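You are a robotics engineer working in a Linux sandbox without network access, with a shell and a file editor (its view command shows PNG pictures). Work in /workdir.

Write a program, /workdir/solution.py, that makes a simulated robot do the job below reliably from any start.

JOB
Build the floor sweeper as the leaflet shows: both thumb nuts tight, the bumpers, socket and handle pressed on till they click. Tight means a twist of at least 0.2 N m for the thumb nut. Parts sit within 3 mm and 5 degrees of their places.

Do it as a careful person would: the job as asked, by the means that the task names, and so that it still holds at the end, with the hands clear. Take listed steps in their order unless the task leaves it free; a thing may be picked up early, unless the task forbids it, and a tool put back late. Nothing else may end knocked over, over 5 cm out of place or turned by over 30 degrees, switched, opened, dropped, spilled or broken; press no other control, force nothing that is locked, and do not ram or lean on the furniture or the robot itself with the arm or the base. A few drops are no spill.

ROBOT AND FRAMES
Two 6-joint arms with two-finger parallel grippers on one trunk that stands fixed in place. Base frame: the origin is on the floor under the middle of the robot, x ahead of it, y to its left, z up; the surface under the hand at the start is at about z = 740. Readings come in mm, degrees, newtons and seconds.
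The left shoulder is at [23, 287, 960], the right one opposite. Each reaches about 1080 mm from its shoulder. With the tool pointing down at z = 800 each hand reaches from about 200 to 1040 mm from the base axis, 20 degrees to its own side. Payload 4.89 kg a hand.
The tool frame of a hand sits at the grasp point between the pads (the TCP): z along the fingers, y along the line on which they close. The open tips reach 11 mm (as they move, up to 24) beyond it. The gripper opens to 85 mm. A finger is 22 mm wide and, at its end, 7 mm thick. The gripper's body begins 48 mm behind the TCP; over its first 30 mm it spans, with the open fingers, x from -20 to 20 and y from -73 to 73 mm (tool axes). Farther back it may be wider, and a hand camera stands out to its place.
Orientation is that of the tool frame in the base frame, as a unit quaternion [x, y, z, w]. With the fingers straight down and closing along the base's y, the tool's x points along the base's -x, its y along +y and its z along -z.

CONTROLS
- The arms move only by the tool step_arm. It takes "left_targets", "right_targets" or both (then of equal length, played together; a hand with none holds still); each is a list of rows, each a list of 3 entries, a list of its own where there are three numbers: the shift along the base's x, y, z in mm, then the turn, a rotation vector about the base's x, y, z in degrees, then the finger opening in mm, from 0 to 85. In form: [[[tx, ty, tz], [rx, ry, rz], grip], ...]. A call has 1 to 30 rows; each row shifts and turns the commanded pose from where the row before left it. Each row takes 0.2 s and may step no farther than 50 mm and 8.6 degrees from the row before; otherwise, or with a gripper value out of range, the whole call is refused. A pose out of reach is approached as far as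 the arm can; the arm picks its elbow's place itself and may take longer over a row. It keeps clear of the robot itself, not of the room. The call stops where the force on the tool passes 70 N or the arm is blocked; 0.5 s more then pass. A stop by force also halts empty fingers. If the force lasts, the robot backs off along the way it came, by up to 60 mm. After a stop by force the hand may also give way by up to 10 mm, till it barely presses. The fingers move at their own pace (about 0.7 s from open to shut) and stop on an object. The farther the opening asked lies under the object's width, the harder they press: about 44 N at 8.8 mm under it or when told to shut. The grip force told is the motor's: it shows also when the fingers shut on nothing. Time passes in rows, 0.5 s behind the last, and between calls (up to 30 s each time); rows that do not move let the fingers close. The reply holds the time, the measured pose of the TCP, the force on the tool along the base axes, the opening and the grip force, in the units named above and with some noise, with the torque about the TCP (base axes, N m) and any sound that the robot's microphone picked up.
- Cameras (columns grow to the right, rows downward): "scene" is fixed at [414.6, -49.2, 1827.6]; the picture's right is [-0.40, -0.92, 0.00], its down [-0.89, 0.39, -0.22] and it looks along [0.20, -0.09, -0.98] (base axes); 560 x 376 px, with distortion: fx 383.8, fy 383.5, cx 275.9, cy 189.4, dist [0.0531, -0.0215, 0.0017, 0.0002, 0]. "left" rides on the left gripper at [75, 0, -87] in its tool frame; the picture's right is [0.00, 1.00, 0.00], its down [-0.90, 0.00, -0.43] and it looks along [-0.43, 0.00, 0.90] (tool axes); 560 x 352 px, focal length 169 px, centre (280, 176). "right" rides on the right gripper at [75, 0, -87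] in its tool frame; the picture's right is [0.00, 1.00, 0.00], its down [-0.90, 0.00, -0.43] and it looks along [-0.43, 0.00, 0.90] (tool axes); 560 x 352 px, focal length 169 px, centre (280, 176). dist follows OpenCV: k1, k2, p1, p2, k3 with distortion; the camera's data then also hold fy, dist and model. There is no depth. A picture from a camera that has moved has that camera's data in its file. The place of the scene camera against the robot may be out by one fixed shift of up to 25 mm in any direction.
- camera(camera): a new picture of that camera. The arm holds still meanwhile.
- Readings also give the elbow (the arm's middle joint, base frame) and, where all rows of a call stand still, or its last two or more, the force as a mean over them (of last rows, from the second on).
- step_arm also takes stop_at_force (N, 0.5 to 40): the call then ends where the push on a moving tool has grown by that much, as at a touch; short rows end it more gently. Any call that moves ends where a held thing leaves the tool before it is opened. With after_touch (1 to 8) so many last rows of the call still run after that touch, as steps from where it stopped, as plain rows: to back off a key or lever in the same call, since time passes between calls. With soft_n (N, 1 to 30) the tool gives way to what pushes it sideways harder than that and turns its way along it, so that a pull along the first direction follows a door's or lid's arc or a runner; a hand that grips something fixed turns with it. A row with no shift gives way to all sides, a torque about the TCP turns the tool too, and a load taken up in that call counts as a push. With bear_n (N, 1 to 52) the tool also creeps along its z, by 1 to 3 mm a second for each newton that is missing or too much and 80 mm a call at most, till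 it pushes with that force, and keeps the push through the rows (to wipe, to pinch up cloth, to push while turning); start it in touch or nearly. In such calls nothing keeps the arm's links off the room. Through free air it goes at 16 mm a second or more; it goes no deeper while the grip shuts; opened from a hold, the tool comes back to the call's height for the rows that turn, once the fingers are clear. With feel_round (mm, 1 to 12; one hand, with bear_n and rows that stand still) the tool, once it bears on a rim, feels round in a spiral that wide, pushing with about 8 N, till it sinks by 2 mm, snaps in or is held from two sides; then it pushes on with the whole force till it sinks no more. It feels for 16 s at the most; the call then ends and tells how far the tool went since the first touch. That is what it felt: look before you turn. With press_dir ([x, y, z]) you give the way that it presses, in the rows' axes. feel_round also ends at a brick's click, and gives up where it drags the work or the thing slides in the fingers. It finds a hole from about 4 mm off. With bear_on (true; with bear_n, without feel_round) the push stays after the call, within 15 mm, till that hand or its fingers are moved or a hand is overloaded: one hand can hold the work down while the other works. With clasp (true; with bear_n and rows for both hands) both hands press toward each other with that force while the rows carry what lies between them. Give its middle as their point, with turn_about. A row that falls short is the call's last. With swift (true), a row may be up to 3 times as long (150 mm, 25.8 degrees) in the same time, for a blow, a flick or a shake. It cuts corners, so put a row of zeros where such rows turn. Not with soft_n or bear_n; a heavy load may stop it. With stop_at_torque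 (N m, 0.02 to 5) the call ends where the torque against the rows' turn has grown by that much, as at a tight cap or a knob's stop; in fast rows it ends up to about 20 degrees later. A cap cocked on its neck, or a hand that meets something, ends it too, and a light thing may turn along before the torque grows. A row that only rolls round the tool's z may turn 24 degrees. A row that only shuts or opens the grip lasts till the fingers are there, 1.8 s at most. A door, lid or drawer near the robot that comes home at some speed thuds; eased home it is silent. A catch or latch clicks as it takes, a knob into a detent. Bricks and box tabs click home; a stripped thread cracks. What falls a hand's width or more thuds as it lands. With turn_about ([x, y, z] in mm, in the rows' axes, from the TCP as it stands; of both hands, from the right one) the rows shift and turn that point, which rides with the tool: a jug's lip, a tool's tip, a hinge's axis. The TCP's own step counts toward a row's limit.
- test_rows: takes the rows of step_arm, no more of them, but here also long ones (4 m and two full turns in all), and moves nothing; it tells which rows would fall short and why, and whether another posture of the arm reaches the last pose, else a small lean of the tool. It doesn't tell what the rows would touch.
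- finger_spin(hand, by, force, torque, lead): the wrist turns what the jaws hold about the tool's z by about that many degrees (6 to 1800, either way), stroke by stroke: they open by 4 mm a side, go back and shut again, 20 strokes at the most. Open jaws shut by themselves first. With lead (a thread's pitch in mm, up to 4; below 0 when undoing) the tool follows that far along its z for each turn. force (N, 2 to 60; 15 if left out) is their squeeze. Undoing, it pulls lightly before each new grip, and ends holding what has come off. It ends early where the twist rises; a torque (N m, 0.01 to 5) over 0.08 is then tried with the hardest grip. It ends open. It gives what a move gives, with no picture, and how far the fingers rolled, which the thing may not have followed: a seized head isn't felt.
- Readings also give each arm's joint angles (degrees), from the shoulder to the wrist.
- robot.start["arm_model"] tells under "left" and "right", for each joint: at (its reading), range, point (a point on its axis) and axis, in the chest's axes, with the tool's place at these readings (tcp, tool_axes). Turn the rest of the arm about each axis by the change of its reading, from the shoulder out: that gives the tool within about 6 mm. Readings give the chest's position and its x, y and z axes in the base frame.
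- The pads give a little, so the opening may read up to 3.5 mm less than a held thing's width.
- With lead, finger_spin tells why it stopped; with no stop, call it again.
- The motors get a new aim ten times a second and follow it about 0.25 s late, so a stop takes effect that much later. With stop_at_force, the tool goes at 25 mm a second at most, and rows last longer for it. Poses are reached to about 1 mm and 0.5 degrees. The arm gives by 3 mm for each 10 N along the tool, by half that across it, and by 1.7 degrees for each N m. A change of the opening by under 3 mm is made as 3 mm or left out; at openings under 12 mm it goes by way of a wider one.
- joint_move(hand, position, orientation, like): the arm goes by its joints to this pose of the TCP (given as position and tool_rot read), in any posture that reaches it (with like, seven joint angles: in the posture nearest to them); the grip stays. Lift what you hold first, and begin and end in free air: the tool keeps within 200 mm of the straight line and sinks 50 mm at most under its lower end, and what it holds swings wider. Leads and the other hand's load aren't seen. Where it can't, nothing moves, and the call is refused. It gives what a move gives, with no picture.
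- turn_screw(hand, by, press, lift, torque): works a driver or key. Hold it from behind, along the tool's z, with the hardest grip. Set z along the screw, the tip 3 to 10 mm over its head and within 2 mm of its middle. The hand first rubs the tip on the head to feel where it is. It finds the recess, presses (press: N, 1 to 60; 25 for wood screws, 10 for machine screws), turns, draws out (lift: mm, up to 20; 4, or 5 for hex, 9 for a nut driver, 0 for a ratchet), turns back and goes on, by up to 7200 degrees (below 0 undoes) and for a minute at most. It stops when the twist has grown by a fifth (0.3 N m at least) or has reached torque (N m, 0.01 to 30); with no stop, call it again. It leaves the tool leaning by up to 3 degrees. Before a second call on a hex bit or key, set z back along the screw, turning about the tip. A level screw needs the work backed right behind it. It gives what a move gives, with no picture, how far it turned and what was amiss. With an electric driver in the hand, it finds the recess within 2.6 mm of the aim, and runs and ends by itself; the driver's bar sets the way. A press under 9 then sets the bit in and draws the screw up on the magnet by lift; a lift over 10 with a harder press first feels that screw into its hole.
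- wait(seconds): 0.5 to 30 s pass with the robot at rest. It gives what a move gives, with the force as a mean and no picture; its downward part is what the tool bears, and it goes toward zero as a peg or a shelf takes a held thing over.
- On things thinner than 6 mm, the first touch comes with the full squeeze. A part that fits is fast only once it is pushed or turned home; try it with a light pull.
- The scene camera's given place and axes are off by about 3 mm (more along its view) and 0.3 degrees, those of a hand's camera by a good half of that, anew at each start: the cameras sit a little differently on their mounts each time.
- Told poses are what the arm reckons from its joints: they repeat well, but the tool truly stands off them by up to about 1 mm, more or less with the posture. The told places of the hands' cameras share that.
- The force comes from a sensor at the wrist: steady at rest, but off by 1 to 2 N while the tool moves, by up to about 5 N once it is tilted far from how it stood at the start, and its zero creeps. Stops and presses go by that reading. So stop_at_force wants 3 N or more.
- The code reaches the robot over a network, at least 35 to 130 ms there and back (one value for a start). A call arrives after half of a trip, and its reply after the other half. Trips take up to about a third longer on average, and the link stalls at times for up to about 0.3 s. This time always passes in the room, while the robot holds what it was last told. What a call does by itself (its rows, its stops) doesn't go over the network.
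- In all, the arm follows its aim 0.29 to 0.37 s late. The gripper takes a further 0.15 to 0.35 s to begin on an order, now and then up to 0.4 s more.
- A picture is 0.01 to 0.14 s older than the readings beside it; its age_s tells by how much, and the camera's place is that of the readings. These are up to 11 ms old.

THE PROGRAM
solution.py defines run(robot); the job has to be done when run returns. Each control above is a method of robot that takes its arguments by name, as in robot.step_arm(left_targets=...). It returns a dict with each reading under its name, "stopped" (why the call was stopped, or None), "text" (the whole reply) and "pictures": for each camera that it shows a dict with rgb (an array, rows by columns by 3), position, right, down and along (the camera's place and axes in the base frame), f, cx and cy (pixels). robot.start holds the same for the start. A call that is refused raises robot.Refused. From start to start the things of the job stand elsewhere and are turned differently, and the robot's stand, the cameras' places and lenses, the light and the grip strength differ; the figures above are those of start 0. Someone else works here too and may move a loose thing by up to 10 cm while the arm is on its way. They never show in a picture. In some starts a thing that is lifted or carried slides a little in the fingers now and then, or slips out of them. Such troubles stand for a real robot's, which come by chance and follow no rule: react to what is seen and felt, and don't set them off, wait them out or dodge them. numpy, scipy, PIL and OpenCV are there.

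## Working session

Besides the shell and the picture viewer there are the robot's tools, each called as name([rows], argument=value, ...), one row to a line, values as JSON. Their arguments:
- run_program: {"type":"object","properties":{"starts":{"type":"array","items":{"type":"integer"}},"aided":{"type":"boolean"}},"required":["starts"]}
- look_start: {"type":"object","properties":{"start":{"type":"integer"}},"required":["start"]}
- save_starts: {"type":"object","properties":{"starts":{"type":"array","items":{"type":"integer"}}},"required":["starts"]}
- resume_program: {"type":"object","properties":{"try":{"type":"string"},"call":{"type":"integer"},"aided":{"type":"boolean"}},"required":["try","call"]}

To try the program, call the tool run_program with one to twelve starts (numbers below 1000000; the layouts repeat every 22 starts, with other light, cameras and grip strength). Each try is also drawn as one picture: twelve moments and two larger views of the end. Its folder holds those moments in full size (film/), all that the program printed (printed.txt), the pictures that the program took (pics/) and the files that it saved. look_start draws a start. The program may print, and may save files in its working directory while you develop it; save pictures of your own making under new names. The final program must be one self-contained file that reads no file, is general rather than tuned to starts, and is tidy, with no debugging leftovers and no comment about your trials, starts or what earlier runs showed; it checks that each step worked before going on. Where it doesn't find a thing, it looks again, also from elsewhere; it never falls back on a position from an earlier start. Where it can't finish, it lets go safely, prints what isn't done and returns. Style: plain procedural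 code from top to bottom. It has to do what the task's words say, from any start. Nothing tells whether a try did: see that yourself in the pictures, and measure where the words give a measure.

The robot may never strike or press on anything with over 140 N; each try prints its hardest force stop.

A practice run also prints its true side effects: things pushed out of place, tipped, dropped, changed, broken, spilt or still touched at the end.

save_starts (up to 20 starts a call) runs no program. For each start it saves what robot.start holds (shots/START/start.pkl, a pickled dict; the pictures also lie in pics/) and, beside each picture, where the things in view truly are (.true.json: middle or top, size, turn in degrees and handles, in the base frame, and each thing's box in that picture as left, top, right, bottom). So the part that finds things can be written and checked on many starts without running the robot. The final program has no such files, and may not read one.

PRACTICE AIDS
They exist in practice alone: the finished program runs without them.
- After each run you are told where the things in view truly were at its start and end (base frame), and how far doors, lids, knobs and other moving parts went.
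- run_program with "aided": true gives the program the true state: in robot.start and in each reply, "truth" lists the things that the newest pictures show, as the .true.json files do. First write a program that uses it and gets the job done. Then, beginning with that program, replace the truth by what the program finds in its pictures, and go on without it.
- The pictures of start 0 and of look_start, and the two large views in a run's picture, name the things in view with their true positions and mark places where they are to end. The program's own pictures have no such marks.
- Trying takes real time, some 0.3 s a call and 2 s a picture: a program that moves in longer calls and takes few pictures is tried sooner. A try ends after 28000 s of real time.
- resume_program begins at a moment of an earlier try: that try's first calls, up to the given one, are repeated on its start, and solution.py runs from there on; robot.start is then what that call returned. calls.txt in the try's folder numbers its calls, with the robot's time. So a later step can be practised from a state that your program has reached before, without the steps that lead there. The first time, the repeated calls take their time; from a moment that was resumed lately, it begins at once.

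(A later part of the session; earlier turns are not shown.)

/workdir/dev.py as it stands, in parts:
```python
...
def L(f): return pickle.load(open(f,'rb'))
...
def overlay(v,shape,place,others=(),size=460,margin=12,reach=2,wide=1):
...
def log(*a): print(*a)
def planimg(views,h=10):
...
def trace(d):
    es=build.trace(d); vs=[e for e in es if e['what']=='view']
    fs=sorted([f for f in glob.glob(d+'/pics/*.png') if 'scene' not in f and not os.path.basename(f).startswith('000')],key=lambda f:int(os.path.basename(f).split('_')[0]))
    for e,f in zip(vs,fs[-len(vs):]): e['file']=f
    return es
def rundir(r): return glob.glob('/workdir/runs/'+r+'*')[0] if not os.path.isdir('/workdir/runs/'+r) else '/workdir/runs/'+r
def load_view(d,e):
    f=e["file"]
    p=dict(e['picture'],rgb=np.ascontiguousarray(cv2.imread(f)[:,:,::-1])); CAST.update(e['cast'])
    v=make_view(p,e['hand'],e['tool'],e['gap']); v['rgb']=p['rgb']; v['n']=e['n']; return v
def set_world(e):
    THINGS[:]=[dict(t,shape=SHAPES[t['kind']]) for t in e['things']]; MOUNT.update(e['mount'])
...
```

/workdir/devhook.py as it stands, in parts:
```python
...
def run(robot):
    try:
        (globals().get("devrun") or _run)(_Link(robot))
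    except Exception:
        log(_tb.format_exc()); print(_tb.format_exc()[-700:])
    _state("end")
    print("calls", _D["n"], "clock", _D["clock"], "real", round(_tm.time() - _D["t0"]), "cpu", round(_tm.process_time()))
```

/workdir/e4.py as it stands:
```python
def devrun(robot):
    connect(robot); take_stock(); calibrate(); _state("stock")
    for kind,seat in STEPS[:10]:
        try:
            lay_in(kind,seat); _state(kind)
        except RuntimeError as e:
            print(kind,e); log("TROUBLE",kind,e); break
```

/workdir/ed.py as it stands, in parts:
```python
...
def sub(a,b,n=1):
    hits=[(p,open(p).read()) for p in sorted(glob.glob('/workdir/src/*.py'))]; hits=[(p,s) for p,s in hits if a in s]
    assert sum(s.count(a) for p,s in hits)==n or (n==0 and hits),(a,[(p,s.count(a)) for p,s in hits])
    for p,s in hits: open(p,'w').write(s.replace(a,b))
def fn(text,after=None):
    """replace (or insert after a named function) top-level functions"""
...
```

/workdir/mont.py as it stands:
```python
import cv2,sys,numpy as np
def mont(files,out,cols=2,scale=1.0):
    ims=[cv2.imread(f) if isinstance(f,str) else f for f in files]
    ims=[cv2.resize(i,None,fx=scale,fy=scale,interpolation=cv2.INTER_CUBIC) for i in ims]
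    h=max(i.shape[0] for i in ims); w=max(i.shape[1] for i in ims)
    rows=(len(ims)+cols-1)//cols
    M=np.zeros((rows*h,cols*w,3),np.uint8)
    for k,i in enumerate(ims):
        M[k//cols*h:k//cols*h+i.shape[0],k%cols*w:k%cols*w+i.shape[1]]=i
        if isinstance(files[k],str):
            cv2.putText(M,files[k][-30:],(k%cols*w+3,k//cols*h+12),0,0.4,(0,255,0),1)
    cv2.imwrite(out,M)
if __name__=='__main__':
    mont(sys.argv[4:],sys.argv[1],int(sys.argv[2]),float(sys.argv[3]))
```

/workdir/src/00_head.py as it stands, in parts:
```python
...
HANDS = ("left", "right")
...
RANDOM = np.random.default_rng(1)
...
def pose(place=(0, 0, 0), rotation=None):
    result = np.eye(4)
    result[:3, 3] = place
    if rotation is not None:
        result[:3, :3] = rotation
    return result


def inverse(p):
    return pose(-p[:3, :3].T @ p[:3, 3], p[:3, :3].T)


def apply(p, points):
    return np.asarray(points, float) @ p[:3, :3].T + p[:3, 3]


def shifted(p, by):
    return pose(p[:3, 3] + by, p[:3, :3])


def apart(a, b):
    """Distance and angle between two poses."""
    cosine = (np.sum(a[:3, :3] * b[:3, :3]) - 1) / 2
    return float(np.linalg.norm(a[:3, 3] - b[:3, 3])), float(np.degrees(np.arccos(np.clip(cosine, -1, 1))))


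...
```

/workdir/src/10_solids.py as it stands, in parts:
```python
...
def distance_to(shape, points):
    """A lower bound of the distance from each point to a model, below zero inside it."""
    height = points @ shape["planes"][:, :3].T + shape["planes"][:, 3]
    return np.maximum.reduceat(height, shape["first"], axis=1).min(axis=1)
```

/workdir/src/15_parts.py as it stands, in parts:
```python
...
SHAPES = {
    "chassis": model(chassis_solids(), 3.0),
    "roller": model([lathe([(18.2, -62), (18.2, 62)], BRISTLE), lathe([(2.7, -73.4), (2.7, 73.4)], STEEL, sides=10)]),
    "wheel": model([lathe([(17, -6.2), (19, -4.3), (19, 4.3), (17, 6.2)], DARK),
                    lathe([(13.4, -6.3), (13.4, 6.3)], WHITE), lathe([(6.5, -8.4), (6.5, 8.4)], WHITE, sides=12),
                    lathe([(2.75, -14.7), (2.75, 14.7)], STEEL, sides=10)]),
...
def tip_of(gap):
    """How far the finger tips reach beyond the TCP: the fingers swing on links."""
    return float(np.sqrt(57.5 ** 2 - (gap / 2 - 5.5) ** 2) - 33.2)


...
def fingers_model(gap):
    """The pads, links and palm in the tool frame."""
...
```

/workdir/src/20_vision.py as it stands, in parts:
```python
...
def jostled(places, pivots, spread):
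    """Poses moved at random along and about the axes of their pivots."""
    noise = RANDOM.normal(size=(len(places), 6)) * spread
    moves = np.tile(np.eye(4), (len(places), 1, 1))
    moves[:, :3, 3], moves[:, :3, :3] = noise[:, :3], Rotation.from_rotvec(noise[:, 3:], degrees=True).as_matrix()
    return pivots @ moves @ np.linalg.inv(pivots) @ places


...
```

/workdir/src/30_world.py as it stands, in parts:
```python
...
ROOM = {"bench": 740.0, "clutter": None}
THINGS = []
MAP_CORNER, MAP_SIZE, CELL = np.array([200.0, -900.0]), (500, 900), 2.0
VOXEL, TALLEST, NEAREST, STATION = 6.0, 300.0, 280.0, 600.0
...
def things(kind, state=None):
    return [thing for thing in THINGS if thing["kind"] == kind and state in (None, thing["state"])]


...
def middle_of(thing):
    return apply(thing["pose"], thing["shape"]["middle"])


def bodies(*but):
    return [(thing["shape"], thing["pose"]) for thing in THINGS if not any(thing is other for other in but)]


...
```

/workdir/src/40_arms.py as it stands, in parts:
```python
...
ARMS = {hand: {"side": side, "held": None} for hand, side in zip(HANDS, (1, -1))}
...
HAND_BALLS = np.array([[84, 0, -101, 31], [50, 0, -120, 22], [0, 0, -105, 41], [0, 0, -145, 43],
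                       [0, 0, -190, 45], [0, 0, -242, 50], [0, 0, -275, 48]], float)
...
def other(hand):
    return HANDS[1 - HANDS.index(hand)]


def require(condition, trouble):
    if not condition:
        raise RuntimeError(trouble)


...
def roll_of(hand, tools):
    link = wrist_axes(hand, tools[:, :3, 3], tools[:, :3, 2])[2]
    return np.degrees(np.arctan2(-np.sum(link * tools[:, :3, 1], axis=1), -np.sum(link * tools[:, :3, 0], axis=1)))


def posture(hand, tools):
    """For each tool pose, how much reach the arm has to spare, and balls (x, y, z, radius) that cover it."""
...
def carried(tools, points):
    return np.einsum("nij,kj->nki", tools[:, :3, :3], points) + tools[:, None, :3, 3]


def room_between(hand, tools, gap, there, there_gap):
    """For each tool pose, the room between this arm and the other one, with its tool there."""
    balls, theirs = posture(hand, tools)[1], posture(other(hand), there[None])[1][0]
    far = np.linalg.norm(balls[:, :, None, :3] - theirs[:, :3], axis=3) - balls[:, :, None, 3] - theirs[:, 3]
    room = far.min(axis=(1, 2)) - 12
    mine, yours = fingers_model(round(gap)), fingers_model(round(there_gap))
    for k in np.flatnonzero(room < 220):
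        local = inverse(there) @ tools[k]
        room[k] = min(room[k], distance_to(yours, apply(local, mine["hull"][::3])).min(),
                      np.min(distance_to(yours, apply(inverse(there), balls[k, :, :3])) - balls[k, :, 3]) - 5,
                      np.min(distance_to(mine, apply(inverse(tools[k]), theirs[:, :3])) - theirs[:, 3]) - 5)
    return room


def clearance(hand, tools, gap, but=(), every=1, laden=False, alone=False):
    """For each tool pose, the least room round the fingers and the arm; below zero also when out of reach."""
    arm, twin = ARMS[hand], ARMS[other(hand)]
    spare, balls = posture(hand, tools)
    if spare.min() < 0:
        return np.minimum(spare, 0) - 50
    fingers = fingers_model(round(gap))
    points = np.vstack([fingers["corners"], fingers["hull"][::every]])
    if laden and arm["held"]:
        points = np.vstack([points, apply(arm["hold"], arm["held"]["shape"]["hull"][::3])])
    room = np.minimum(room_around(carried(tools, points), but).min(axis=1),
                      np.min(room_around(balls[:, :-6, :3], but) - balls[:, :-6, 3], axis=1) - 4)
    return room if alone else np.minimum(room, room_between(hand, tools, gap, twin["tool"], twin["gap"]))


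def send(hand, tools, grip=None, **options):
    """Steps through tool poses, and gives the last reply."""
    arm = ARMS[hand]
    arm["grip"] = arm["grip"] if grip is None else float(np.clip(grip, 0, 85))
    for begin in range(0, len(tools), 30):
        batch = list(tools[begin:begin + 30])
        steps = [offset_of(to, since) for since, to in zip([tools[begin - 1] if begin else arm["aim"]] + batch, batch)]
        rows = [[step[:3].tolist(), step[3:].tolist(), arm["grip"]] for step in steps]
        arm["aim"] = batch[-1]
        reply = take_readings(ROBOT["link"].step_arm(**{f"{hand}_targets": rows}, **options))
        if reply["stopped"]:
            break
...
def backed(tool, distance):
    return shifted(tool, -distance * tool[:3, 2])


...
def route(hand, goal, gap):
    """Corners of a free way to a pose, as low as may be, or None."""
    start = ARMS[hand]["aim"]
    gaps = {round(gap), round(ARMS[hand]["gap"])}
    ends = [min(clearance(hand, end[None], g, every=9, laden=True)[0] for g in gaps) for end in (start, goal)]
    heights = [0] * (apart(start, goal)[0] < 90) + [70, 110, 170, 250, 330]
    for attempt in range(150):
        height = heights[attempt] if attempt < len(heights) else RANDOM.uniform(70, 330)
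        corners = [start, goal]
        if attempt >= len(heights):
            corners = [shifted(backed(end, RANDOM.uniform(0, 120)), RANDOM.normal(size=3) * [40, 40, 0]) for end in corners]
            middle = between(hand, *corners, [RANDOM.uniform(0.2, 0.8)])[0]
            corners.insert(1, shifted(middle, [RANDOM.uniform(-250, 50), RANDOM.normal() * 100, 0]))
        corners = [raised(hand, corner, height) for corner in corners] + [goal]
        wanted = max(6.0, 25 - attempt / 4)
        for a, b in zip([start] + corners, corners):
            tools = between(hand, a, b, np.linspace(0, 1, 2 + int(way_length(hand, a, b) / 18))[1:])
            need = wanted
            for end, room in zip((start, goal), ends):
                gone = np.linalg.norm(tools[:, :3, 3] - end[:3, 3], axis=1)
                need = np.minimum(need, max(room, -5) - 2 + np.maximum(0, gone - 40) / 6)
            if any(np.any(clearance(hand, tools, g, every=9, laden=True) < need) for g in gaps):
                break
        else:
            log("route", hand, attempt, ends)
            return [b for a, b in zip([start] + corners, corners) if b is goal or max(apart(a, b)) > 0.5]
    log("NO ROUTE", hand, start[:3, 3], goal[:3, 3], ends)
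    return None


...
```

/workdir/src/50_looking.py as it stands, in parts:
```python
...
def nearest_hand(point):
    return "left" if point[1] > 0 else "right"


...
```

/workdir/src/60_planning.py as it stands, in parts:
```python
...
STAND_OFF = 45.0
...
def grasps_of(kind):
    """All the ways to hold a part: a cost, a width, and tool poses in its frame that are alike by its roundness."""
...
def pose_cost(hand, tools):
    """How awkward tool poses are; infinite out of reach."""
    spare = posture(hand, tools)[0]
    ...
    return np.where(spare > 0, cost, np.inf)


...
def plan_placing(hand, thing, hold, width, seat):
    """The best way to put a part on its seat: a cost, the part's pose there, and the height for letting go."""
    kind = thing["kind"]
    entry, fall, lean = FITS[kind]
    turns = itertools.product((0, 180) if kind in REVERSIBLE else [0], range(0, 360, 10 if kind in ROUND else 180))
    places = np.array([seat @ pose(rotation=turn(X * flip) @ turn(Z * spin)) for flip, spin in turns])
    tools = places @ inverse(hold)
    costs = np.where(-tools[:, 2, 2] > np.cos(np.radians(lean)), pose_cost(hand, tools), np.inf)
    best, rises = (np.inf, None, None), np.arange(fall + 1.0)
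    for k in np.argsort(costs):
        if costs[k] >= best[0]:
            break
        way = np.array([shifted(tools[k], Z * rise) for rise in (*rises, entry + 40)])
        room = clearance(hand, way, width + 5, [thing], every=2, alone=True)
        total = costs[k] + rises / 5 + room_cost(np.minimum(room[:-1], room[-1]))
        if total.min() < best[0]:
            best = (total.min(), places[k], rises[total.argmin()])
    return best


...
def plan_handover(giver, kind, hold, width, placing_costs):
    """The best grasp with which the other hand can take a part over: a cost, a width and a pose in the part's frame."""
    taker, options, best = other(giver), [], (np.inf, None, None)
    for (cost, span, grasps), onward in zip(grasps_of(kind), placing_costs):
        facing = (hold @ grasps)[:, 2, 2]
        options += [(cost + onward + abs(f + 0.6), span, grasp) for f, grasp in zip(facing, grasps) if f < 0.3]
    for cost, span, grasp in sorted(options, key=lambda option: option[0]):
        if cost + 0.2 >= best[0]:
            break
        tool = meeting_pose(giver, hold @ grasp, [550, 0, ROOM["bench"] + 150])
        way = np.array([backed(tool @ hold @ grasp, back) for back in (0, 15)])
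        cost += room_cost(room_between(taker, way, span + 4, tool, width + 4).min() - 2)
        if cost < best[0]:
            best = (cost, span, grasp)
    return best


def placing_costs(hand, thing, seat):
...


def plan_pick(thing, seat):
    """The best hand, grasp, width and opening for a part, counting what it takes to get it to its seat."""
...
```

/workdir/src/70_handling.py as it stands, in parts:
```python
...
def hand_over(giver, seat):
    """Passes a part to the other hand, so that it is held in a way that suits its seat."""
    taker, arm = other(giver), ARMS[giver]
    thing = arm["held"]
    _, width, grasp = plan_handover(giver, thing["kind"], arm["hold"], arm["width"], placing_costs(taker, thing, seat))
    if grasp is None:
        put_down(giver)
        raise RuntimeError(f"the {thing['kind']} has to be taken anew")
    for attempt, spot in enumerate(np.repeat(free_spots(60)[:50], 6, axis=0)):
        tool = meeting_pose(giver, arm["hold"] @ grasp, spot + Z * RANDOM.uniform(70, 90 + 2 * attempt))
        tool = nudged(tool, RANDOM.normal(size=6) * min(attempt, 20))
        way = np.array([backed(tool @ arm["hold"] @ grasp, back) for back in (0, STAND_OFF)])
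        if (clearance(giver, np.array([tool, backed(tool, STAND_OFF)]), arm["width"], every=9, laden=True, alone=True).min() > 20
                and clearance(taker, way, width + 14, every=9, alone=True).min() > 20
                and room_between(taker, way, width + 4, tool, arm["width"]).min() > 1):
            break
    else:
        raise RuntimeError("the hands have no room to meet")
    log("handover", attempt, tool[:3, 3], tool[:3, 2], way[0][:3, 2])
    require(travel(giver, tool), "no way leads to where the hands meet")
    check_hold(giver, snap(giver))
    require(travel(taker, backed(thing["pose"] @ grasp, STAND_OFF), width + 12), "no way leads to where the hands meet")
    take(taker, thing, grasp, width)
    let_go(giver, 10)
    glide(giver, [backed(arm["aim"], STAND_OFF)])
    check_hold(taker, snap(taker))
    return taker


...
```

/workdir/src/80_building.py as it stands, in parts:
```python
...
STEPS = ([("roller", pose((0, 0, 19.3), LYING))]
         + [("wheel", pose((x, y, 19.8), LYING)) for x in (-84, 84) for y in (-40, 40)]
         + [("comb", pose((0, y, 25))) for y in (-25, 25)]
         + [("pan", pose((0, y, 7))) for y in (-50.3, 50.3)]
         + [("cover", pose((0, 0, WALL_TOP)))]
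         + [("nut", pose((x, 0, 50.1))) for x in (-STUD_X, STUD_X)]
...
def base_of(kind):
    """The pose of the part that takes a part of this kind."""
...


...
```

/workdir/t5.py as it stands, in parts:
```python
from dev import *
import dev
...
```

```bash
cd /workdir && python3 - <<'E'
from ed import *
fn('''
def room_around(points, but=(), limit=90):
    """The distance of each point from the bench and all that stands on it, up to a limit."""
    flat = points.reshape(-1, 3)
    room = np.minimum(flat[:, 2] - ROOM["bench"], limit)
    if ROOM["clutter"] is not None:
        cells = (flat - [*MAP_CORNER, ROOM["bench"]]) / VOXEL
        room = np.minimum(room, ndimage.map_coordinates(ROOM["clutter"], cells.T, order=1, mode="nearest"))
    squares = np.sum(flat * flat, axis=1)
    for shape, place in bodies(*but, *(arm["held"] for arm in ARMS.values())):
        middle = apply(place, shape["middle"])
        near = np.flatnonzero(squares - 2 * (flat @ middle) + middle @ middle < (shape["radius"] + limit) ** 2)
        local = apply(inverse(place), flat[near])
        beyond = np.linalg.norm(np.maximum(np.abs(local - shape["middle"]) - shape["half"], 0), axis=1)
        close = beyond < room[near]
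        if close.any():
            exact = distance_to(shape, local[close])
            room[near[close]] = np.minimum(room[near[close]], np.maximum(exact, np.where(exact > 0, beyond[close], exact)))
    return room.reshape(points.shape[:-1])


def clearance(hand, tools, gap, but=(), fine=False, laden=False, alone=False):
    """For each tool pose, the least room round the fingers and the arm; below zero also when out of reach."""
    arm, twin = ARMS[hand], ARMS[other(hand)]
    spare, balls = posture(hand, tools)
    if spare.min() < 0:
        return np.minimum(spare, 0) - 50
    fingers = fingers_model(round(gap))
    points = [fingers["corners"], fingers["hull"][::9]]
    if fine:
        points.append(fingers["hull"][fingers["hull"][:, 2] > tip_of(gap) - 22])
    if laden and arm["held"]:
        points.append(apply(arm["hold"], arm["held"]["shape"]["hull"][::3]))
    room = np.minimum(room_around(carried(tools, np.vstack(points)), but, 10 if fine else 30).min(axis=1),
                      np.min(room_around(balls[:, :-6, :3], but) - balls[:, :-6, 3], axis=1) - 4)
    return room if alone else np.minimum(room, room_between(hand, tools, gap, twin["tool"], twin["gap"]))


def room_cost(room):
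    return np.where(room > 0.4, np.maximum(0, 2 / (np.abs(room) + 0.5) - 0.2), np.inf)
''')
sub(', every=9','',0); sub('every=2','fine=True',0); sub('every=4','fine=True',0)
sub('        if costs[k] >= best[0]:','        if costs[k] + 0.05 >= best[0]:')
sub('cost + 0.2 >= best[0]','cost + 0.05 >= best[0]',2)
E
python3 t5.py; cat >> t5.py <<'E'
E
cat > t6.py <<'E'
exec(open('t5.py').read().split('for kind,seat')[0])
import pickle; pickle.dump((THINGS,ROOM,ARMS),open('w22.pkl','wb'))
dev.log=print
for th in things('wheel'):
    print(th['pose'][:3,3],th['pose'][:3,2])
    for c,w,g in grasps_of('wheel')[:2]:
        tools=th['pose']@g; k=tools[:,2,2].argmin(); print('  ',tools[k,:3,2],pose_cost('right',tools)[k],clearance('right',tools[k:k+1],w+7,[th],fine=True,alone=True),roll_of('right',tools)[k])
print(placing_costs('right',th,base_of('wheel')@STEPS[1][1])[:4],placing_costs('left',th,base_of('wheel')@STEPS[1][1])[:4])
cv2.imwrite('v/a.png',planimg(vs))
E
python3 t6.py
```

```text
roller right 36.4 50.4 [-0.04 -0.03 -1.  ] place 1.1914615411525264 4.0 [ 0. -0. -1.] 5.3s
the fingers can't get at the wheel 6.338723182678223
wheel right 38 52 [ 0.15  0.09 -0.98] place inf None None 5.9s
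wheel right 38 52 [ 0.43 -0.4  -0.81] place inf None None 4.3s
wheel right 38 52 [ 0.11  0.06 -0.99] place inf None None 4.8s
comb right 3.1 17.1 [ 0. -0. -1.] place 2.1113711153164094 8.0 [ 0. -0. -1.] 0.5s
comb right 3.1 17.1 [ 0.01 -0.   -1.  ] place 2.1108549248479713 8.0 [ 0. -0. -1.] 0.5s
pan left 6 20 [-0.03 -0.01 -1.  ] place 0.10049111606358105 0.0 [ 0. -0. -1.] 0.4s
pan left 6 20 [ 0.03  0.45 -0.89] place 0.12098968652323264 0.0 [ 0. -0. -1.] 0.3s
cover left 31.4 45.4 [ 0.    0.01 -1.  ] place 0.06709123399883728 0.0 [ 0. -0. -1.] 0.2s
nut left 26.8 40.8 [ 0.02  0.4  -0.92] place 0.07746798720474073 0.0 [ 0. -0. -1.] 4.0s
nut right 26.8 40.8 [ 0.01 -0.11 -0.99] place inf None None 10.5s
bumper right 27.2 41.2 [ 0.01 -0.01 -1.  ] place 0.13521469954243415 0.0 [ 0. -0. -1.] 18.1s
bumper right 27.2 41.2 [-0.1   0.41 -0.9 ] place 0.29159765025571016 0.0 [ 0.02  0.26 -0.97] 30.0s
socket right 24.2 38.2 [ 0.22  0.52 -0.82] place 1.6188323962749867 0.0 [ 0.79  0.36 -0.5 ] 39.4s
handle right 21.6 35.6 [ 0.  0. -1.] place 0.026436172241744067 0.0 [ 0. -0. -1.] 0.1s
[ 779.5  -447.8   752.88] [ 0.22 -0.32  0.92]
   [ 0.54 -0.75 -0.39] 1.996979354842383 [-38.23] -123.0451184842473
   [ 0.54 -0.75 -0.39] inf [-150.] 56.95488151575272
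[ 668.98 -450.7   753.03] [ 0.34 -0.24  0.91]
   [ 0.73 -0.55 -0.41] 1.8489938369175607 [-49.12] -105.46908073614075
   [ 0.73 -0.55 -0.41] inf [-150.] 74.53091926385923
[ 933.13 -430.    751.52] [ 0.3  -0.27  0.91]
   [ 0.67 -0.62 -0.41] 1.9086815774257941 [-49.6] -111.7731996673006
   [ 0.67 -0.62 -0.41] inf [-150.] 68.2268003326994
[ 866.   -487.03  752.41] [-0.25 -0.28  0.93]
   [-0.63 -0.68 -0.37] inf [-170.66] 112.8634104908363
   [-0.63 -0.68 -0.37] inf [-170.66] -67.1365895091637
[np.float64(0.7362763649843767), np.float64(0.7362763649843767), inf, inf] [np.float64(0.7353067538742647), np.float64(0.7353067538742647), inf, inf]
```

```bash
cd /workdir && cat > t6.py <<'E'
from dev import *
import dev
a,b,c=L('w22.pkl'); THINGS[:]=a; ROOM.update(b); ARMS.update(c)
th=things('wheel')[0]
res=[]
for c,w,g in grasps_of('wheel')[2:]:
    tools=th['pose']@g; pc=pose_cost('right',tools)
    for k in np.flatnonzero((pc<9)&(tools[:,2,2]<-.3))[::3]:
        t=tools[k:k+1]; balls=posture('right',t)[1]; rb=room_around(balls[:,:-6,:3],[th])-balls[:,:-6,3]-4
        pts=carried(t,fingers_model(45)['hull']); rf=room_around(pts,[th])
        res.append((min(rb.min(),rf.min()),rb.min(),rb.argmin(),rf.min(),pts[0,rf.argmin()],t[0,:3,2],c))
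for r in sorted(res,key=lambda r:-r[0])[:10]: print(*r)
import cProfile,pstats
for kind,seat in STEPS[:14]:
    t=things(kind,'loose')[0]; t['pose']=base_of(kind)@seat; t['state']='built'
dev.log=lambda *a:0
cProfile.run("plan_pick(things('socket')[0],base_of('socket')@STEPS[14][1])",'p.out'); pstats.Stats('p.out').sort_stats('cumtime').print_stats(12)
E
python3 t6.py | cut -c1-170
```

```text
1.0854416893827192 22.375424331461296 0 1.0854416893827192 [ 786.54 -423.    749.04] [ 0.4  -0.13 -0.91] 0.75
-0.21132138740927076 9.194950103759766 11 -0.21132138740927076 [ 759.7  -468.09  739.79] [ 0.46 -0.03 -0.89] 0.75
-1.6391127113159882 19.423004335282847 0 -1.6391127113159882 [ 787.73 -423.39  746.32] [ 0.4  -0.13 -0.91] 0.0
-2.421782819738496 14.159901450105238 0 -2.421782819738496 [ 791.76 -426.    745.53] [ 0.47 -0.39 -0.79] 0.75
-2.8728542971158504 7.506679534912109 11 -2.8728542971158504 [ 761.08 -468.17  737.13] [ 0.46 -0.03 -0.89] 0.0
-3.8880885772184683 2.7153617149666687 9 -3.8880885772184683 [ 793.66 -427.77  744.07] [ 0.59 -0.53 -0.61] 0.75
-3.9261523974020065 13.998839057445323 0 -3.9261523974020065 [ 792.03 -427.44  743.88] [ 0.47 -0.39 -0.79] 0.0
-3.9576284656370717 0.19017147579614146 9 -3.9576284656370717 [ 792.99 -428.42  744.  ] [ 0.59 -0.53 -0.61] 0.0
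-4.690696716308594 -4.690696716308594 12 -3.673022859349885 [ 768.58 -471.93  736.33] [ 0.53  0.2  -0.82] 0.75
-5.035859112747238 -4.350409444582084 2 -5.035859112747238 [ 809.44 -412.24  859.62] [-0.11  0.09 -0.99] 0.0
Sun Jan  3 00:42:41 2027    p.out

         18793848 function calls in 44.541 seconds

   Ordered by: cumulative time
   List reduced from 185 to 12 due to restriction <12>

   ncalls  tottime  percall  cumtime  percall filename:lineno(function)
        1    0.000    0.000   44.541   44.541 {built-in method builtins.exec}
        1    0.001    0.001   44.541   44.541 <string>:1(<module>)
        1    0.021    0.021   44.540   44.540 /workdir/src/60_planning.py:99(plan_pick)
       43    0.374    0.009   40.955    0.952 /workdir/src/60_planning.py:78(plan_handover)
    15320    1.490    0.000   36.680    0.002 /workdir/src/40_arms.py:131(room_between)
    31269    5.595    0.000   18.166    0.001 /workdir/src/40_arms.py:61(posture)
    93391    3.608    0.000   13.995    0.000 /workdir/src/10_solids.py:65(distance_to)
    93391    8.841    0.000    8.841    0.000 {method 'reduceat' of 'numpy.ufunc' objects}
    62746    1.373    0.000    6.219    0.000 /workdir/src/40_arms.py:45(wrist_axes)
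    31477    0.388    0.000    3.948    0.000 /workdir/src/40_arms.py:56(roll_of)
```

View /workdir/v/a.png

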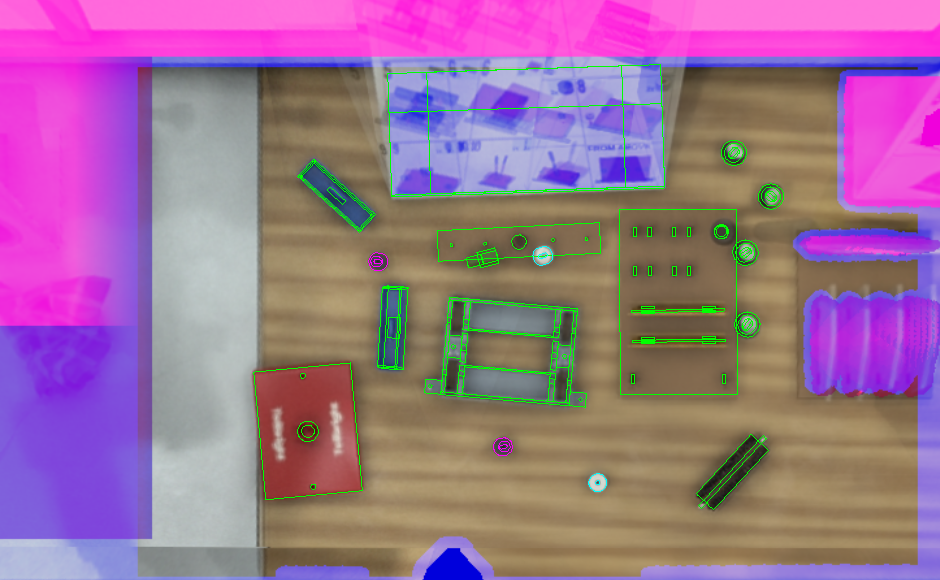

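```bash
cd /workdir && python3 - <<'E'
from ed import *
fn('''
def room_between_hands(tools, gap, there_gap):
    """The room between two hands, for poses of the one in the tool frame of the other."""
    mine, theirs = fingers_model(round(gap)), fingers_model(round(there_gap))
    tips = mine["hull"][mine["hull"][:, 2] > tip_of(gap) - 22]
    points = carried(tools, np.vstack([mine["corners"], tips[::3]]))
    back = carried(np.linalg.inv(tools), theirs["corners"])
    balls, radii = carried(tools, HAND_BALLS[:4, :3]), HAND_BALLS[:4, 3]
    return np.min([distance_to(theirs, points.reshape(-1, 3)).reshape(len(tools), -1).min(axis=1),
                   np.min(np.linalg.norm(points[:, :, None] - HAND_BALLS[:4, :3], axis=3) - radii, axis=(1, 2)) - 5,
                   np.min(np.linalg.norm(back[:, :, None] - HAND_BALLS[:4, :3], axis=3) - radii, axis=(1, 2)) - 5,
                   np.min(np.linalg.norm(balls[:, :, None] - HAND_BALLS[:4, :3], axis=3) - radii - radii[:, None],
                          axis=(1, 2)) - 12], axis=0)
''',after='carried')
fn('''
def room_between(hand, tools, gap, there, there_gap):
    """For each tool pose, the room between this arm and the other one, with its tool there."""
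    balls, theirs = posture(hand, tools)[1], posture(other(hand), there[None])[1][0]
    far = np.linalg.norm(balls[:, :, None, :3] - theirs[:, :3], axis=3) - balls[:, :, None, 3] - theirs[:, 3]
    room = np.min([far.min(axis=(1, 2)) - 12,
                   np.min(np.linalg.norm(balls[:, 4:, :3] - there[:3, 3], axis=2) - balls[:, 4:, 3], axis=1) - 70,
                   np.min(np.linalg.norm(theirs[4:, :3] - tools[:, None, :3, 3], axis=2) - theirs[4:, 3], axis=1) - 70],
                  axis=0)
    return np.minimum(room, room_between_hands(inverse(there) @ tools, gap, there_gap)) if room.min() < 220 else room


def distance_to(shape, points):
    """A lower bound of the distance from each point to a model, below zero inside it."""
    height = shape["planes"][:, :3].astype(np.float32) @ points.T.astype(np.float32)
    height += shape["planes"][:, 3:].astype(np.float32)
    return np.min([solid.max(axis=0) for solid in np.split(height, shape["first"][1:])], axis=0)


def plan_handover(kind, hold, width, onward_costs):
    """The best grasp with which the other hand can take a part over: a cost, a width and a pose in the part's frame."""
    best = (np.inf, None, None)
    for (cost, span, grasps), onward in sorted(zip(grasps_of(kind), onward_costs), key=lambda pair: pair[0][0] + pair[1]):
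        if cost + onward + 0.5 < best[0]:
            tools = hold @ grasps
            costs = cost + onward + np.abs(tools[:, 2, 2] + 0.6)
            costs += room_cost(room_between_hands(tools, span + 4, width + 4) - 1)
            if costs.min() < best[0]:
                best = (costs.min(), span, grasps[costs.argmin()])
    return best


def plan_pick(thing, seat):
    """The best hand, grasp, width and opening for a part, counting what it takes to get it to its seat."""
    kind, ways, best = thing["kind"], [], (np.inf, None)
    direct = {hand: placing_costs(hand, thing, seat) for hand in HANDS}
    for hand in HANDS:
        for (cost, width, grasps), onward in zip(grasps_of(kind), direct[hand]):
            grasps = grasps[(thing["pose"] @ grasps)[:, 2, 2] < -0.3]
            if len(grasps):
                if onward == np.inf:
                    onward = min(9, 1.5 + plan_handover(kind, inverse(grasps[0]), width, direct[other(hand)])[0])
                ways.append((cost + onward + 0.3 * (hand != nearest_hand(middle_of(thing))), hand, grasps, width))
    for skew in (0, 1, 1.5, 2):
        options = []
        for cost, hand, grasps, width in ways:
            grasps = jostled(grasps, grasps @ pose(Z * (tip_of(width) - 5)), np.multiply(skew, (2, 0, 0.6, 3, 3, 3)))
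            costs = cost + skew + pose_cost(hand, thing["pose"] @ grasps) + RANDOM.uniform(0, thing["tries"], len(grasps))
            options += [(total, hand, grasp, width) for total, grasp in zip(costs, grasps)]
        for cost, hand, grasp, width in sorted(options, key=lambda option: option[0]):
            if cost + 0.05 >= best[0]:
                break
            tool = thing["pose"] @ grasp
            shut = clearance(hand, np.array([tool, shifted(tool, Z * 25)]), width, [thing], fine=True, alone=True).min()
            way = np.array([backed(tool, back) for back in (0, 10, 25, STAND_OFF)])
            for play, extra in ((14, 0), (7, 0.6)):
                if cost + extra + room_cost(shut) < best[0]:
                    room = min(shut, clearance(hand, way, width + play, [thing], fine=True, alone=True).min())
                    if cost + extra + room_cost(room) < best[0]:
                        best = (cost + extra + room_cost(room), (hand, grasp, width, width + play))
                        log("   pick option", hand, cost, best[0], skew, width, play, room, tool[:3, 2])
    require(best[1], f"the fingers can't get at the {kind}")
    return best[1]
''')
sub('plan_handover(giver, thing["kind"]','plan_handover(thing["kind"]')
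E
python3 t5.py; python3 build.py dev e4.py
```

```text
roller right 36.4 50.4 [-0.04 -0.03 -1.  ] place 1.1914615910937283 4.0 [ 0. -0. -1.] 3.2s
wheel right 38 52 [ 0.42 -0.09 -0.9 ] place inf None None 9.5s
wheel right 38 52 [ 0.15  0.09 -0.98] place inf None None 4.4s
wheel right 38 52 [ 0.43 -0.4  -0.81] place inf None None 4.8s
wheel right 38 52 [ 0.11  0.06 -0.99] place inf None None 4.5s
comb right 3.1 17.1 [ 0. -0. -1.] place 2.111371348353751 8.0 [ 0. -0. -1.] 0.3s
comb right 3.1 17.1 [ 0.01 -0.   -1.  ] place 2.110855192333863 8.0 [ 0. -0. -1.] 0.2s
pan left 6 20 [-0.03 -0.01 -1.  ] place 0.10033497191748461 0.0 [ 0. -0. -1.] 0.3s
pan left 6 20 [ 0.03  0.45 -0.89] place 0.12098968652323264 0.0 [ 0. -0. -1.] 0.2s
cover left 31.4 45.4 [ 0.    0.01 -1.  ] place 0.06709123399883728 0.0 [ 0. -0. -1.] 0.3s
nut left 26.8 40.8 [ 0.03  0.32 -0.95] place 0.0672827227618606 0.0 [ 0.07 -0.04 -1.  ] 2.6s
nut right 26.8 40.8 [ 0.01 -0.11 -0.99] place inf None None 1.8s
bumper right 27.2 41.2 [ 0.01 -0.01 -1.  ] place 0.13521469954243887 0.0 [ 0. -0. -1.] 6.7s
bumper right 27.2 41.2 [-0.1   0.41 -0.9 ] place 0.29159783811409423 0.0 [ 0.02  0.26 -0.97] 7.5s
socket right 24.2 38.2 [ 0.4   0.04 -0.92] place inf None None 4.1s
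handle right 21.6 35.6 [ 0.  0. -1.] place 0.026436172241744067 0.0 [ 0. -0. -1.] 0.1s
1808 lines
```

run_program(starts=[0,1,4], aided=true)

```text
start 0: the program ran to its end; ended at 336 s after 125 calls; force stops 0; side effects: none; picture: runs/008_start0/film.png
truly, at the start (base frame, mm): sweeper chassis middle [628.0, -84.0, 768.0], turned -95.0 degrees; brush roller middle [441.0, -427.0, 759.0], turned -43.0 degrees; drive wheel middle [932.0, -430.0, 754.0], turned 139.0 degrees; drive wheel middle [668.0, -450.0, 754.0], turned 143.0 degrees; drive wheel middle [779.0, -447.0, 754.0], turned 130.0 degrees; drive wheel middle [867.0, -486.0, 754.0], turned 53.0 degrees; brush comb middle [645.0, -345.0, 761.0], turned -90.0 degrees; dust pan middle [664.0, 96.0, 756.0], turned -3.0 degrees; brush comb middle [692.0, -345.0, 761.0], turned -90.0 degrees; dust pan middle [868.0, 181.0, 756.0], turned -132.0 degrees; sweeper cover middle [505.0, 225.0, 757.0], turned 5.0 degrees; thumb nut middle [766.0, 117.0, 747.0], turned 156.0 degrees; corner bumper middle [775.0, -137.0, 755.0], turned 2.0 degrees; thumb nut middle [481.0, -75.0, 747.0], turned -174.0 degrees; corner bumper middle [426.0, -220.0, 747.0], turned 175.0 degrees; handle socket middle [770.0, -42.0, 760.0], turned 19.0 degrees
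truly, at the end (base frame, mm): sweeper chassis middle [628.0, -84.0, 768.0], turned -95.0 degrees; brush roller middle [628.0, -84.0, 759.0], turned 85.0 degrees; drive wheel middle [932.0, -430.0, 754.0], turned 139.0 degrees; drive wheel middle [596.0, 4.0, 759.0], turned -94.0 degrees; drive wheel middle [779.0, -447.0, 754.0], turned 130.0 degrees; drive wheel middle [867.0, -486.0, 754.0], turned 53.0 degrees; brush comb middle [645.0, -345.0, 761.0], turned -90.0 degrees; dust pan middle [664.0, 96.0, 756.0], turned -3.0 degrees; brush comb middle [692.0, -345.0, 761.0], turned -90.0 degrees; dust pan middle [868.0, 181.0, 756.0], turned -132.0 degrees; sweeper cover middle [505.0, 225.0, 757.0], turned 5.0 degrees; thumb nut middle [766.0, 117.0, 747.0], turned 156.0 degrees; corner bumper middle [775.0, -137.0, 755.0], turned 2.0 degrees; thumb nut middle [481.0, -75.0, 747.0], turned -174.0 degrees; corner bumper middle [426.0, -220.0, 747.0], turned 175.0 degrees; handle socket middle [770.0, -42.0, 760.0], turned 19.0 degrees
wheel the fingers can't get at the wheel
calls 125 clock 335.6 real 394 cpu 101

start 1: the program ran to its end; ended at 545 s after 223 calls; force stops 0; side effects: none; picture: runs/008_start1/film.png
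truly, at the start (base frame, mm): sweeper chassis middle [605.0, 62.0, 768.0], turned -87.0 degrees; brush roller middle [510.0, -182.0, 766.0], turned 115.0 degrees; drive wheel middle [741.0, -311.0, 754.0], turned 165.0 degrees; drive wheel middle [821.0, -318.0, 754.0], turned 78.0 degrees; drive wheel middle [621.0, -303.0, 754.0], turned -98.0 degrees; drive wheel middle [833.0, -179.0, 754.0], turned 116.0 degrees; brush comb middle [595.0, -195.0, 761.0], turned -90.0 degrees; dust pan middle [765.0, 283.0, 756.0], turned 91.0 degrees; brush comb middle [642.0, -195.0, 761.0], turned -90.0 degrees; dust pan middle [872.0, 356.0, 756.0], turned 163.0 degrees; sweeper cover middle [479.0, 350.0, 757.0], turned 75.0 degrees; thumb nut middle [403.0, 145.0, 747.0], turned 77.0 degrees; corner bumper middle [458.0, 27.0, 747.0], turned 21.0 degrees; thumb nut middle [768.0, 160.0, 755.0], turned -133.0 degrees; corner bumper middle [759.0, -43.0, 755.0], turned -87.0 degrees; handle socket middle [695.0, 231.0, 752.0], turned 76.0 degrees
truly, at the end (base frame, mm): sweeper chassis middle [605.0, 62.0, 768.0], turned -87.0 degrees; brush roller middle [605.0, 62.0, 759.0], turned -88.0 degrees; drive wheel middle [641.0, 148.0, 759.0], turned -86.0 degrees; drive wheel middle [569.0, -24.0, 759.0], turned -88.0 degrees; drive wheel middle [562.0, 144.0, 759.0], turned -88.0 degrees; drive wheel middle [833.0, -179.0, 754.0], turned 116.0 degrees; brush comb middle [595.0, -195.0, 761.0], turned -90.0 degrees; dust pan middle [765.0, 283.0, 756.0], turned 91.0 degrees; brush comb middle [642.0, -195.0, 761.0], turned -90.0 degrees; dust pan middle [872.0, 356.0, 756.0], turned 163.0 degrees; sweeper cover middle [479.0, 350.0, 757.0], turned 75.0 degrees; thumb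 nut middle [403.0, 145.0, 747.0], turned 77.0 degrees; corner bumper middle [458.0, 27.0, 747.0], turned 21.0 degrees; thumb nut middle [768.0, 160.0, 755.0], turned -133.0 degrees; corner bumper middle [759.0, -43.0, 755.0], turned -87.0 degrees; handle socket middle [695.0, 231.0, 752.0], turned 76.0 degrees
wheel the wheel does not sit in its place
calls 223 clock 545.4 real 612 cpu 103

start 4: the program ran to its end; ended at 265 s after 102 calls; force stops 0; side effects: none; picture: runs/008_start4/film.png
truly, at the start (base frame, mm): sweeper chassis middle [572.0, 119.0, 768.0], turned 14.0 degrees; brush roller middle [635.0, -145.0, 769.0], turned -90.0 degrees; drive wheel middle [843.0, -40.0, 759.0], turned -173.0 degrees; drive wheel middle [540.0, -122.0, 754.0], turned 61.0 degrees; drive wheel middle [914.0, -115.0, 754.0], turned -108.0 degrees; drive wheel middle [850.0, -261.0, 754.0], turned -161.0 degrees; brush comb middle [695.0, -145.0, 761.0], turned -90.0 degrees; dust pan middle [759.0, 411.0, 756.0], turned 148.0 degrees; brush comb middle [742.0, -145.0, 761.0], turned -90.0 degrees; dust pan middle [920.0, 415.0, 756.0], turned -100.0 degrees; sweeper cover middle [577.0, 357.0, 757.0], turned 107.0 degrees; thumb nut middle [840.0, 162.0, 755.0], turned -90.0 degrees; corner bumper middle [747.0, 212.0, 747.0], turned -93.0 degrees; thumb nut middle [762.0, 308.0, 747.0], turned 128.0 degrees; corner bumper middle [764.0, -283.0, 747.0], turned 158.0 degrees; handle socket middle [891.0, 68.0, 752.0], turned -76.0 degrees
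truly, at the end (base frame, mm): sweeper chassis middle [572.0, 119.0, 768.0], turned 14.0 degrees; brush roller middle [635.0, -145.0, 769.0], turned -90.0 degrees; drive wheel middle [843.0, -40.0, 759.0], turned -173.0 degrees; drive wheel middle [540.0, -122.0, 754.0], turned 61.0 degrees; drive wheel middle [914.0, -115.0, 754.0], turned -108.0 degrees; drive wheel middle [850.0, -261.0, 754.0], turned -161.0 degrees; brush comb middle [695.0, -145.0, 761.0], turned -90.0 degrees; dust pan middle [759.0, 411.0, 756.0], turned 148.0 degrees; brush comb middle [742.0, -145.0, 761.0], turned -90.0 degrees; dust pan middle [920.0, 415.0, 756.0], turned -100.0 degrees; sweeper cover middle [577.0, 357.0, 757.0], turned 107.0 degrees; thumb nut middle [840.0, 162.0, 755.0], turned -90.0 degrees; corner bumper middle [747.0, 212.0, 747.0], turned -93.0 degrees; thumb nut middle [762.0, 308.0, 747.0], turned 128.0 degrees; corner bumper middle [764.0, -283.0, 747.0], turned 158.0 degrees; handle socket middle [891.0, 68.0, 752.0], turned -76.0 degrees
Traceback (most recent call last):
  File "solution.py", line 1795, in run
    (globals().get("devrun") or _run)(_Link(robot))
    ~~~~~~~~~~~~~~~~~~~~~~~~~~~~~~~~~^^^^^^^^^^^^^^
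  File "solution.py", line 1802, in devrun
    connect(robot); take_stock(); calibrate(); _state("stock")
                                  ~~~~~~~~~^^
  File "solution.py", line 1300, in calibrate
    chassis = locate("chassis")
  File "solution.py", line 1280, in locate
    require(searches < 2, f"no {kind} was found")
    ~~~~~~~^^^^^^^^^^^^^^^^^^^^^^^^^^^^^^^^^^^^^^
  File "solution.py", line 894, in require
    raise RuntimeError(trouble)
RuntimeError: no chassis was found

calls 102 clock 264.7 real 336 cpu 131
```

```bash
cd /workdir && cat > lg <<'E'
#!/bin/bash
# lg run [from] [to] [all]
f=$(ls -d runs/$1 runs/$1* 2>/dev/null| head -1)/log.txt
awk -v a=${2:-0} -v b=${3:-99999} '{n=substr($1,2)+0; if (n>=a && n<=b) print}' $f | ( if [ -n "$4" ]; then grep -v -e ' cand ' -e 'route ' -e 'pick option'; else grep -v -e '    \. ' -e ' cand ' -e '] route ' -e 'pick option' -e '] found'; fi ) | tr -s ' ' | cut -c1-${W:-190}
E
chmod +x lg; ./lg 008_start1; echo; ./lg 008_start4 | head -12; grep -e found -e 'cand chassis' runs/008_start4/log.txt | head -5
```

```text
[24 46s] pattern 0.87 [822. 66. 740.]
[24 46s] pattern 1.20 [ 596. -196. 740.]
[24 46s] pattern 1.16 [754. 60. 740.]
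[29 91s] refind chassis [606.46 62.93 737.13] [ 0. -0. 1.] (0.73) moved 1.38
[42 118s] mounts ([-2.55 -1.25 1.26 0.03 -0.03 0.15] [ 0.91 1.48 0.76 -0.1 0.02 0. ]) [605.72 61.31 738.42]
[42 118s] STATE stock
[46 129s] refind roller [ 510.46 -182.18 764.84] [ 0.42 -0.91 0. ] (0.42 0.53) moved 3.14
[48 137s] take roller [-0.28 -0.4 -0.1 0.22 0.09 -0. ] 0.74 0.73
[55 146s] hold search 0.55 0.46
[55 146s] hold roller [-0.49 0.16 -0.22 -0.06 0.34 -0.01] 0.55
[55 146s] placing right 1.25 4.00
[57 152s] hold search 0.51 0.29
[57 152s] hold roller [ 0.09 -0.29 0.25 -0.06 0.11 0.02] 0.51
[57 152s] follow chassis [-0.08 0.42 -0.13 -0.04 -0.15 -0.1 ] 0.73
[60 160s] hold search 0.47 0.28
[60 160s] hold roller [ 0.21 0.18 -0.31 0.03 1.63 0.07] 0.47
[60 160s] follow chassis [-0.32 0.05 0.13 0. 0.01 0.06] 0.75
[64 165s] lowered roller 0 True 3.71 4.00 [0.6 0.1 0.4]
[70 171s] follow chassis [ 0.03 0.04 -0.05 -0. -0. -0.01] 0.72
[70 171s] SEATED? roller [ 0.68 -0.17 19.79] 0.85 0.28 0.48
[70 171s] STATE roller
[74 180s] refind wheel [ 620.79 -302.1 753.33] [0.08 0.49 0.87] (0.79 0.79) moved 2.25
[78 198s] take wheel [-0.29 -0.59 0.08 0.18 -0.08 0.02] 0.94 0.74
[86 208s] hold wheel [-1.26 0.01 1.31 -0.18 0.21 -0.08] 0.91
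[86 208s] placing right inf None
[86 208s] handover 0 [460. -60. 814.19] [-0. 0.87 -0.5 ] [-0. -0.87 -0.5 ]
[88 214s] hold wheel [-0.48 -0.18 0.73 -0.03 -1.08 0.01] 0.88
[91 227s] take wheel [-0.31 -0.65 0.44 0.45 -0.2 -0.1 ] 0.64 0.78
[100 238s] hold wheel [ 2.15 -0.71 2.01 0.23 2.99 -0.33] 0.77
[100 238s] placing left 0.43 0.00
[103 249s] hold wheel [-0.41 -0.05 0.84 0.05 -0.72 -0.04] 0.87
[103 249s] follow chassis [ 1.68 1.65 0.23 -0. 0. 0.03] 0.79
[107 260s] hold search 0.39 0.49
[107 260s] hold wheel [ 0.78 0.08 3.86 -0.42 -21.22 1.75] 0.49
[107 260s] follow chassis [-2.03 -1.89 -0.39 0.01 0. -0.03] 0.85
[110 265s] lowered wheel 0 True 0.77 0.00 [0.2 0.9 4.9]
[116 274s] follow chassis [-0.44 0.39 0.48 -0.01 -0. 0.03] 0.77
[116 274s] SEATED? wheel [-83.78 -39.61 19.46] 0.56 0.66 0.67
[116 274s] STATE wheel
[124 308s] refind wheel [ 741.59 -310.64 753.9 ] [ 0.5 -0.15 0.85] (0.75 0.76) moved 3.67
[127 323s] take wheel [-0.38 -0.09 -0.16 -0.19 -0.24 0.04] 0.85 0.53
[135 333s] hold wheel [-0.33 0.09 0.83 -0.02 0.37 0.04] 0.61
[135 333s] placing right inf None
[135 333s] handover 32 [428.08 9.83 866.9 ] [ 0.29 0.83 -0.48] [-0.37 -0.89 -0.28]
[139 346s] hold search 0.59 0.31
[139 346s] hold wheel [ 0.57 0.04 1.09 -0.52 -0.49 0.52] 0.59
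[142 358s] take wheel [ 0.01 0.15 -0.16 -0.09 0.18 0.05] 0.72 0.64
[150 369s] hold search 0.46 0.83
[150 369s] hold wheel [ 1.58 -1.94 3.23 0.84 -20.02 0.78] 0.83
[150 369s] placing left 0.23 0.00
[155 390s] hold wheel [-1.28 0.72 0.39 -0.34 -2.01 0.3 ] 0.72
[155 390s] follow chassis [ 0.66 0.04 -0.38 0.01 0. 0.04] 0.86
[158 394s] hold wheel [ 0.15 0.13 0.05 -0.06 0.17 0.07] 0.64
[158 394s] follow chassis [ 0.05 -0.6 -0.07 0. -0. -0.03] 0.78
[162 399s] lowered wheel 0 False 9.21 0.00 [ 0.2 -0.2 -0.6]
[164 400s] hold search 0.59 0.66
[164 400s] hold wheel [-0.15 -0.27 0.19 0.1 -0.31 -0.06] 0.59
[164 400s] follow chassis [-0.08 -0.22 0.1 -0. 0. -0.03] 0.79
[168 406s] lowered wheel 1 False 2.33 0.00 [ 0.3 -0.5 0.8]
[174 414s] follow chassis [-0.1 0.55 0.19 -0. -0.01 0.04] 0.76
[174 414s] SEATED? wheel [-84.27 39.78 20.19] 0.52 0.97 0.67
[174 414s] STATE wheel
[181 440s] refind wheel [ 821.47 -318.34 754. ] [-0.1 -0.49 0.87] (0.76 0.76) moved 2.04
[185 459s] take wheel [ 0.05 0.4 -0.15 -0. -0.01 -0. ] 0.92 0.83
[191 467s] hold wheel [-0.49 -0.03 2.05 0.03 2.1 0. ] 0.84
[191 467s] placing right inf None
[191 467s] handover 0 [460. -60. 817.8] [ 0. 0.86 -0.52] [ 0. -0.86 -0.52]
[194 482s] hold wheel [-0.39 -0.22 -0. 0.03 -1.05 0.02] 0.85
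[197 494s] take wheel [-0.08 -0.47 0.25 0.15 -0.13 -0.08] 0.71 0.68
[206 506s] hold wheel [ 1.54 -0.98 1.84 0.28 1.37 -0.46] 0.77
[206 506s] placing left 0.42 0.00
[209 517s] hold wheel [-0.83 0.24 0.34 -0.15 -1.49 0.14] 0.93
[209 517s] follow chassis [ 1.41 1.52 -0.19 0. 0. -0.01] 0.79
[213 528s] hold search 0.59 0.67
[213 528s] hold wheel [ 0.18 -0.09 -0.3 0.06 -0.3 -0.04] 0.59
[213 528s] follow chassis [-1.26 -1.82 0.11 0. 0. -0.08] 0.81
[217 534s] lowered wheel 0 True -0.61 0.00 [ 1.1 -0.3 0.3]
[223 545s] follow chassis [ 1.36 0.42 -0.53 0. -0. 0.08] 0.68
[223 545s] SEATED? wheel [ 84.43 -38.69 22.39] 2.93 0.48 0.67
[223 545s] TROUBLE wheel the wheel does not sit in its place
[223 545s] STATE end

[24 47s] pattern 0.85 [ 904. -624. 740.]
[24 47s] pattern 1.02 [ 694. -146. 740.]
[24 47s] pattern 0.81 [ 896. -786. 740.]
[102 265s] Traceback (most recent call last):
 File "solution.py", line 1795, in run
 (globals().get("devrun") or _run)(_Link(robot))
 ~~~~~~~~~~~~~~~~~~~~~~~~~~~~~~~~~^^^^^^^^^^^^^^
 File "solution.py", line 1802, in devrun
 connect(robot); take_stock(); calibrate(); _state("stock")
 ~~~~~~~~~^^
 File "solution.py", line 1300, in calibrate
 chassis = locate("chassis")
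[24 47s]   cand chassis [ 700. -680.  755.] [ 699.5  -683.12  734.46] [ 0. -0.  1.] 0.11 0.11
[24 47s]   cand chassis [1010.  -88.  755.] [1034.26  -54.32  733.27] [0. 0. 1.] 0.02 0.02
[24 47s]   cand chassis [ 318. -244.  755.] [ 256.28 -274.31  734.83] [-0.  0.  1.] 0.02 0.00
[24 47s]   cand chassis [ 312. -640.  755.] [ 244.58 -638.52  735.48] [ 0. -0.  1.] 0.03 0.00
[24 47s]   cand chassis [ 572. -116.  755.] [588.22 -70.23 734.78] [-0.  0.  1.] 0.02 0.02
```

```bash
cd /workdir && cat > sm.py <<'E'
"""sm.py run:n[:tag] ... -> overlays of the fits marked at those calls"""
from dev import *
ims=[]; size=int(os.environ.get('S',380))
for a in sys.argv[1:]:
    r,ns,*tag=a.split(':'); d=rundir(r); es=trace(d); V={e['n']:e for e in es if e['what']=='view'}
    for n in map(int,ns.split(',')):
        if tag==['raw']: ims.append(cv2.resize(cv2.imread(V[n]['file']),None,fx=size/560,fy=size/560)); continue
        for e in es:
            if e['what']=='fit' and e['n']==n and (not tag or e['tag']==tag[0]):
                set_world(e); sh=SHAPES[e['kind']]
                me=min(things(e['kind']) or [None],key=lambda t:t and apart(t['pose'],e['place'])[0])
                for k in e['views']:
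                    im=overlay(load_view(d,V[k]),sh,e['place'],bodies(me),size,int(os.environ.get('M',12)))
                    cv2.putText(im,'%s %d %s'%(r[-3:],k,e['tag']),(3,12),0,.45,(255,255,0),1); ims.append(im)
mont(ims,'v/a.png',min(len(ims),int(os.environ.get('C',4))))
E
grep -n refind runs/008_start4/log.txt | head -3
```

```text
(no output)
```

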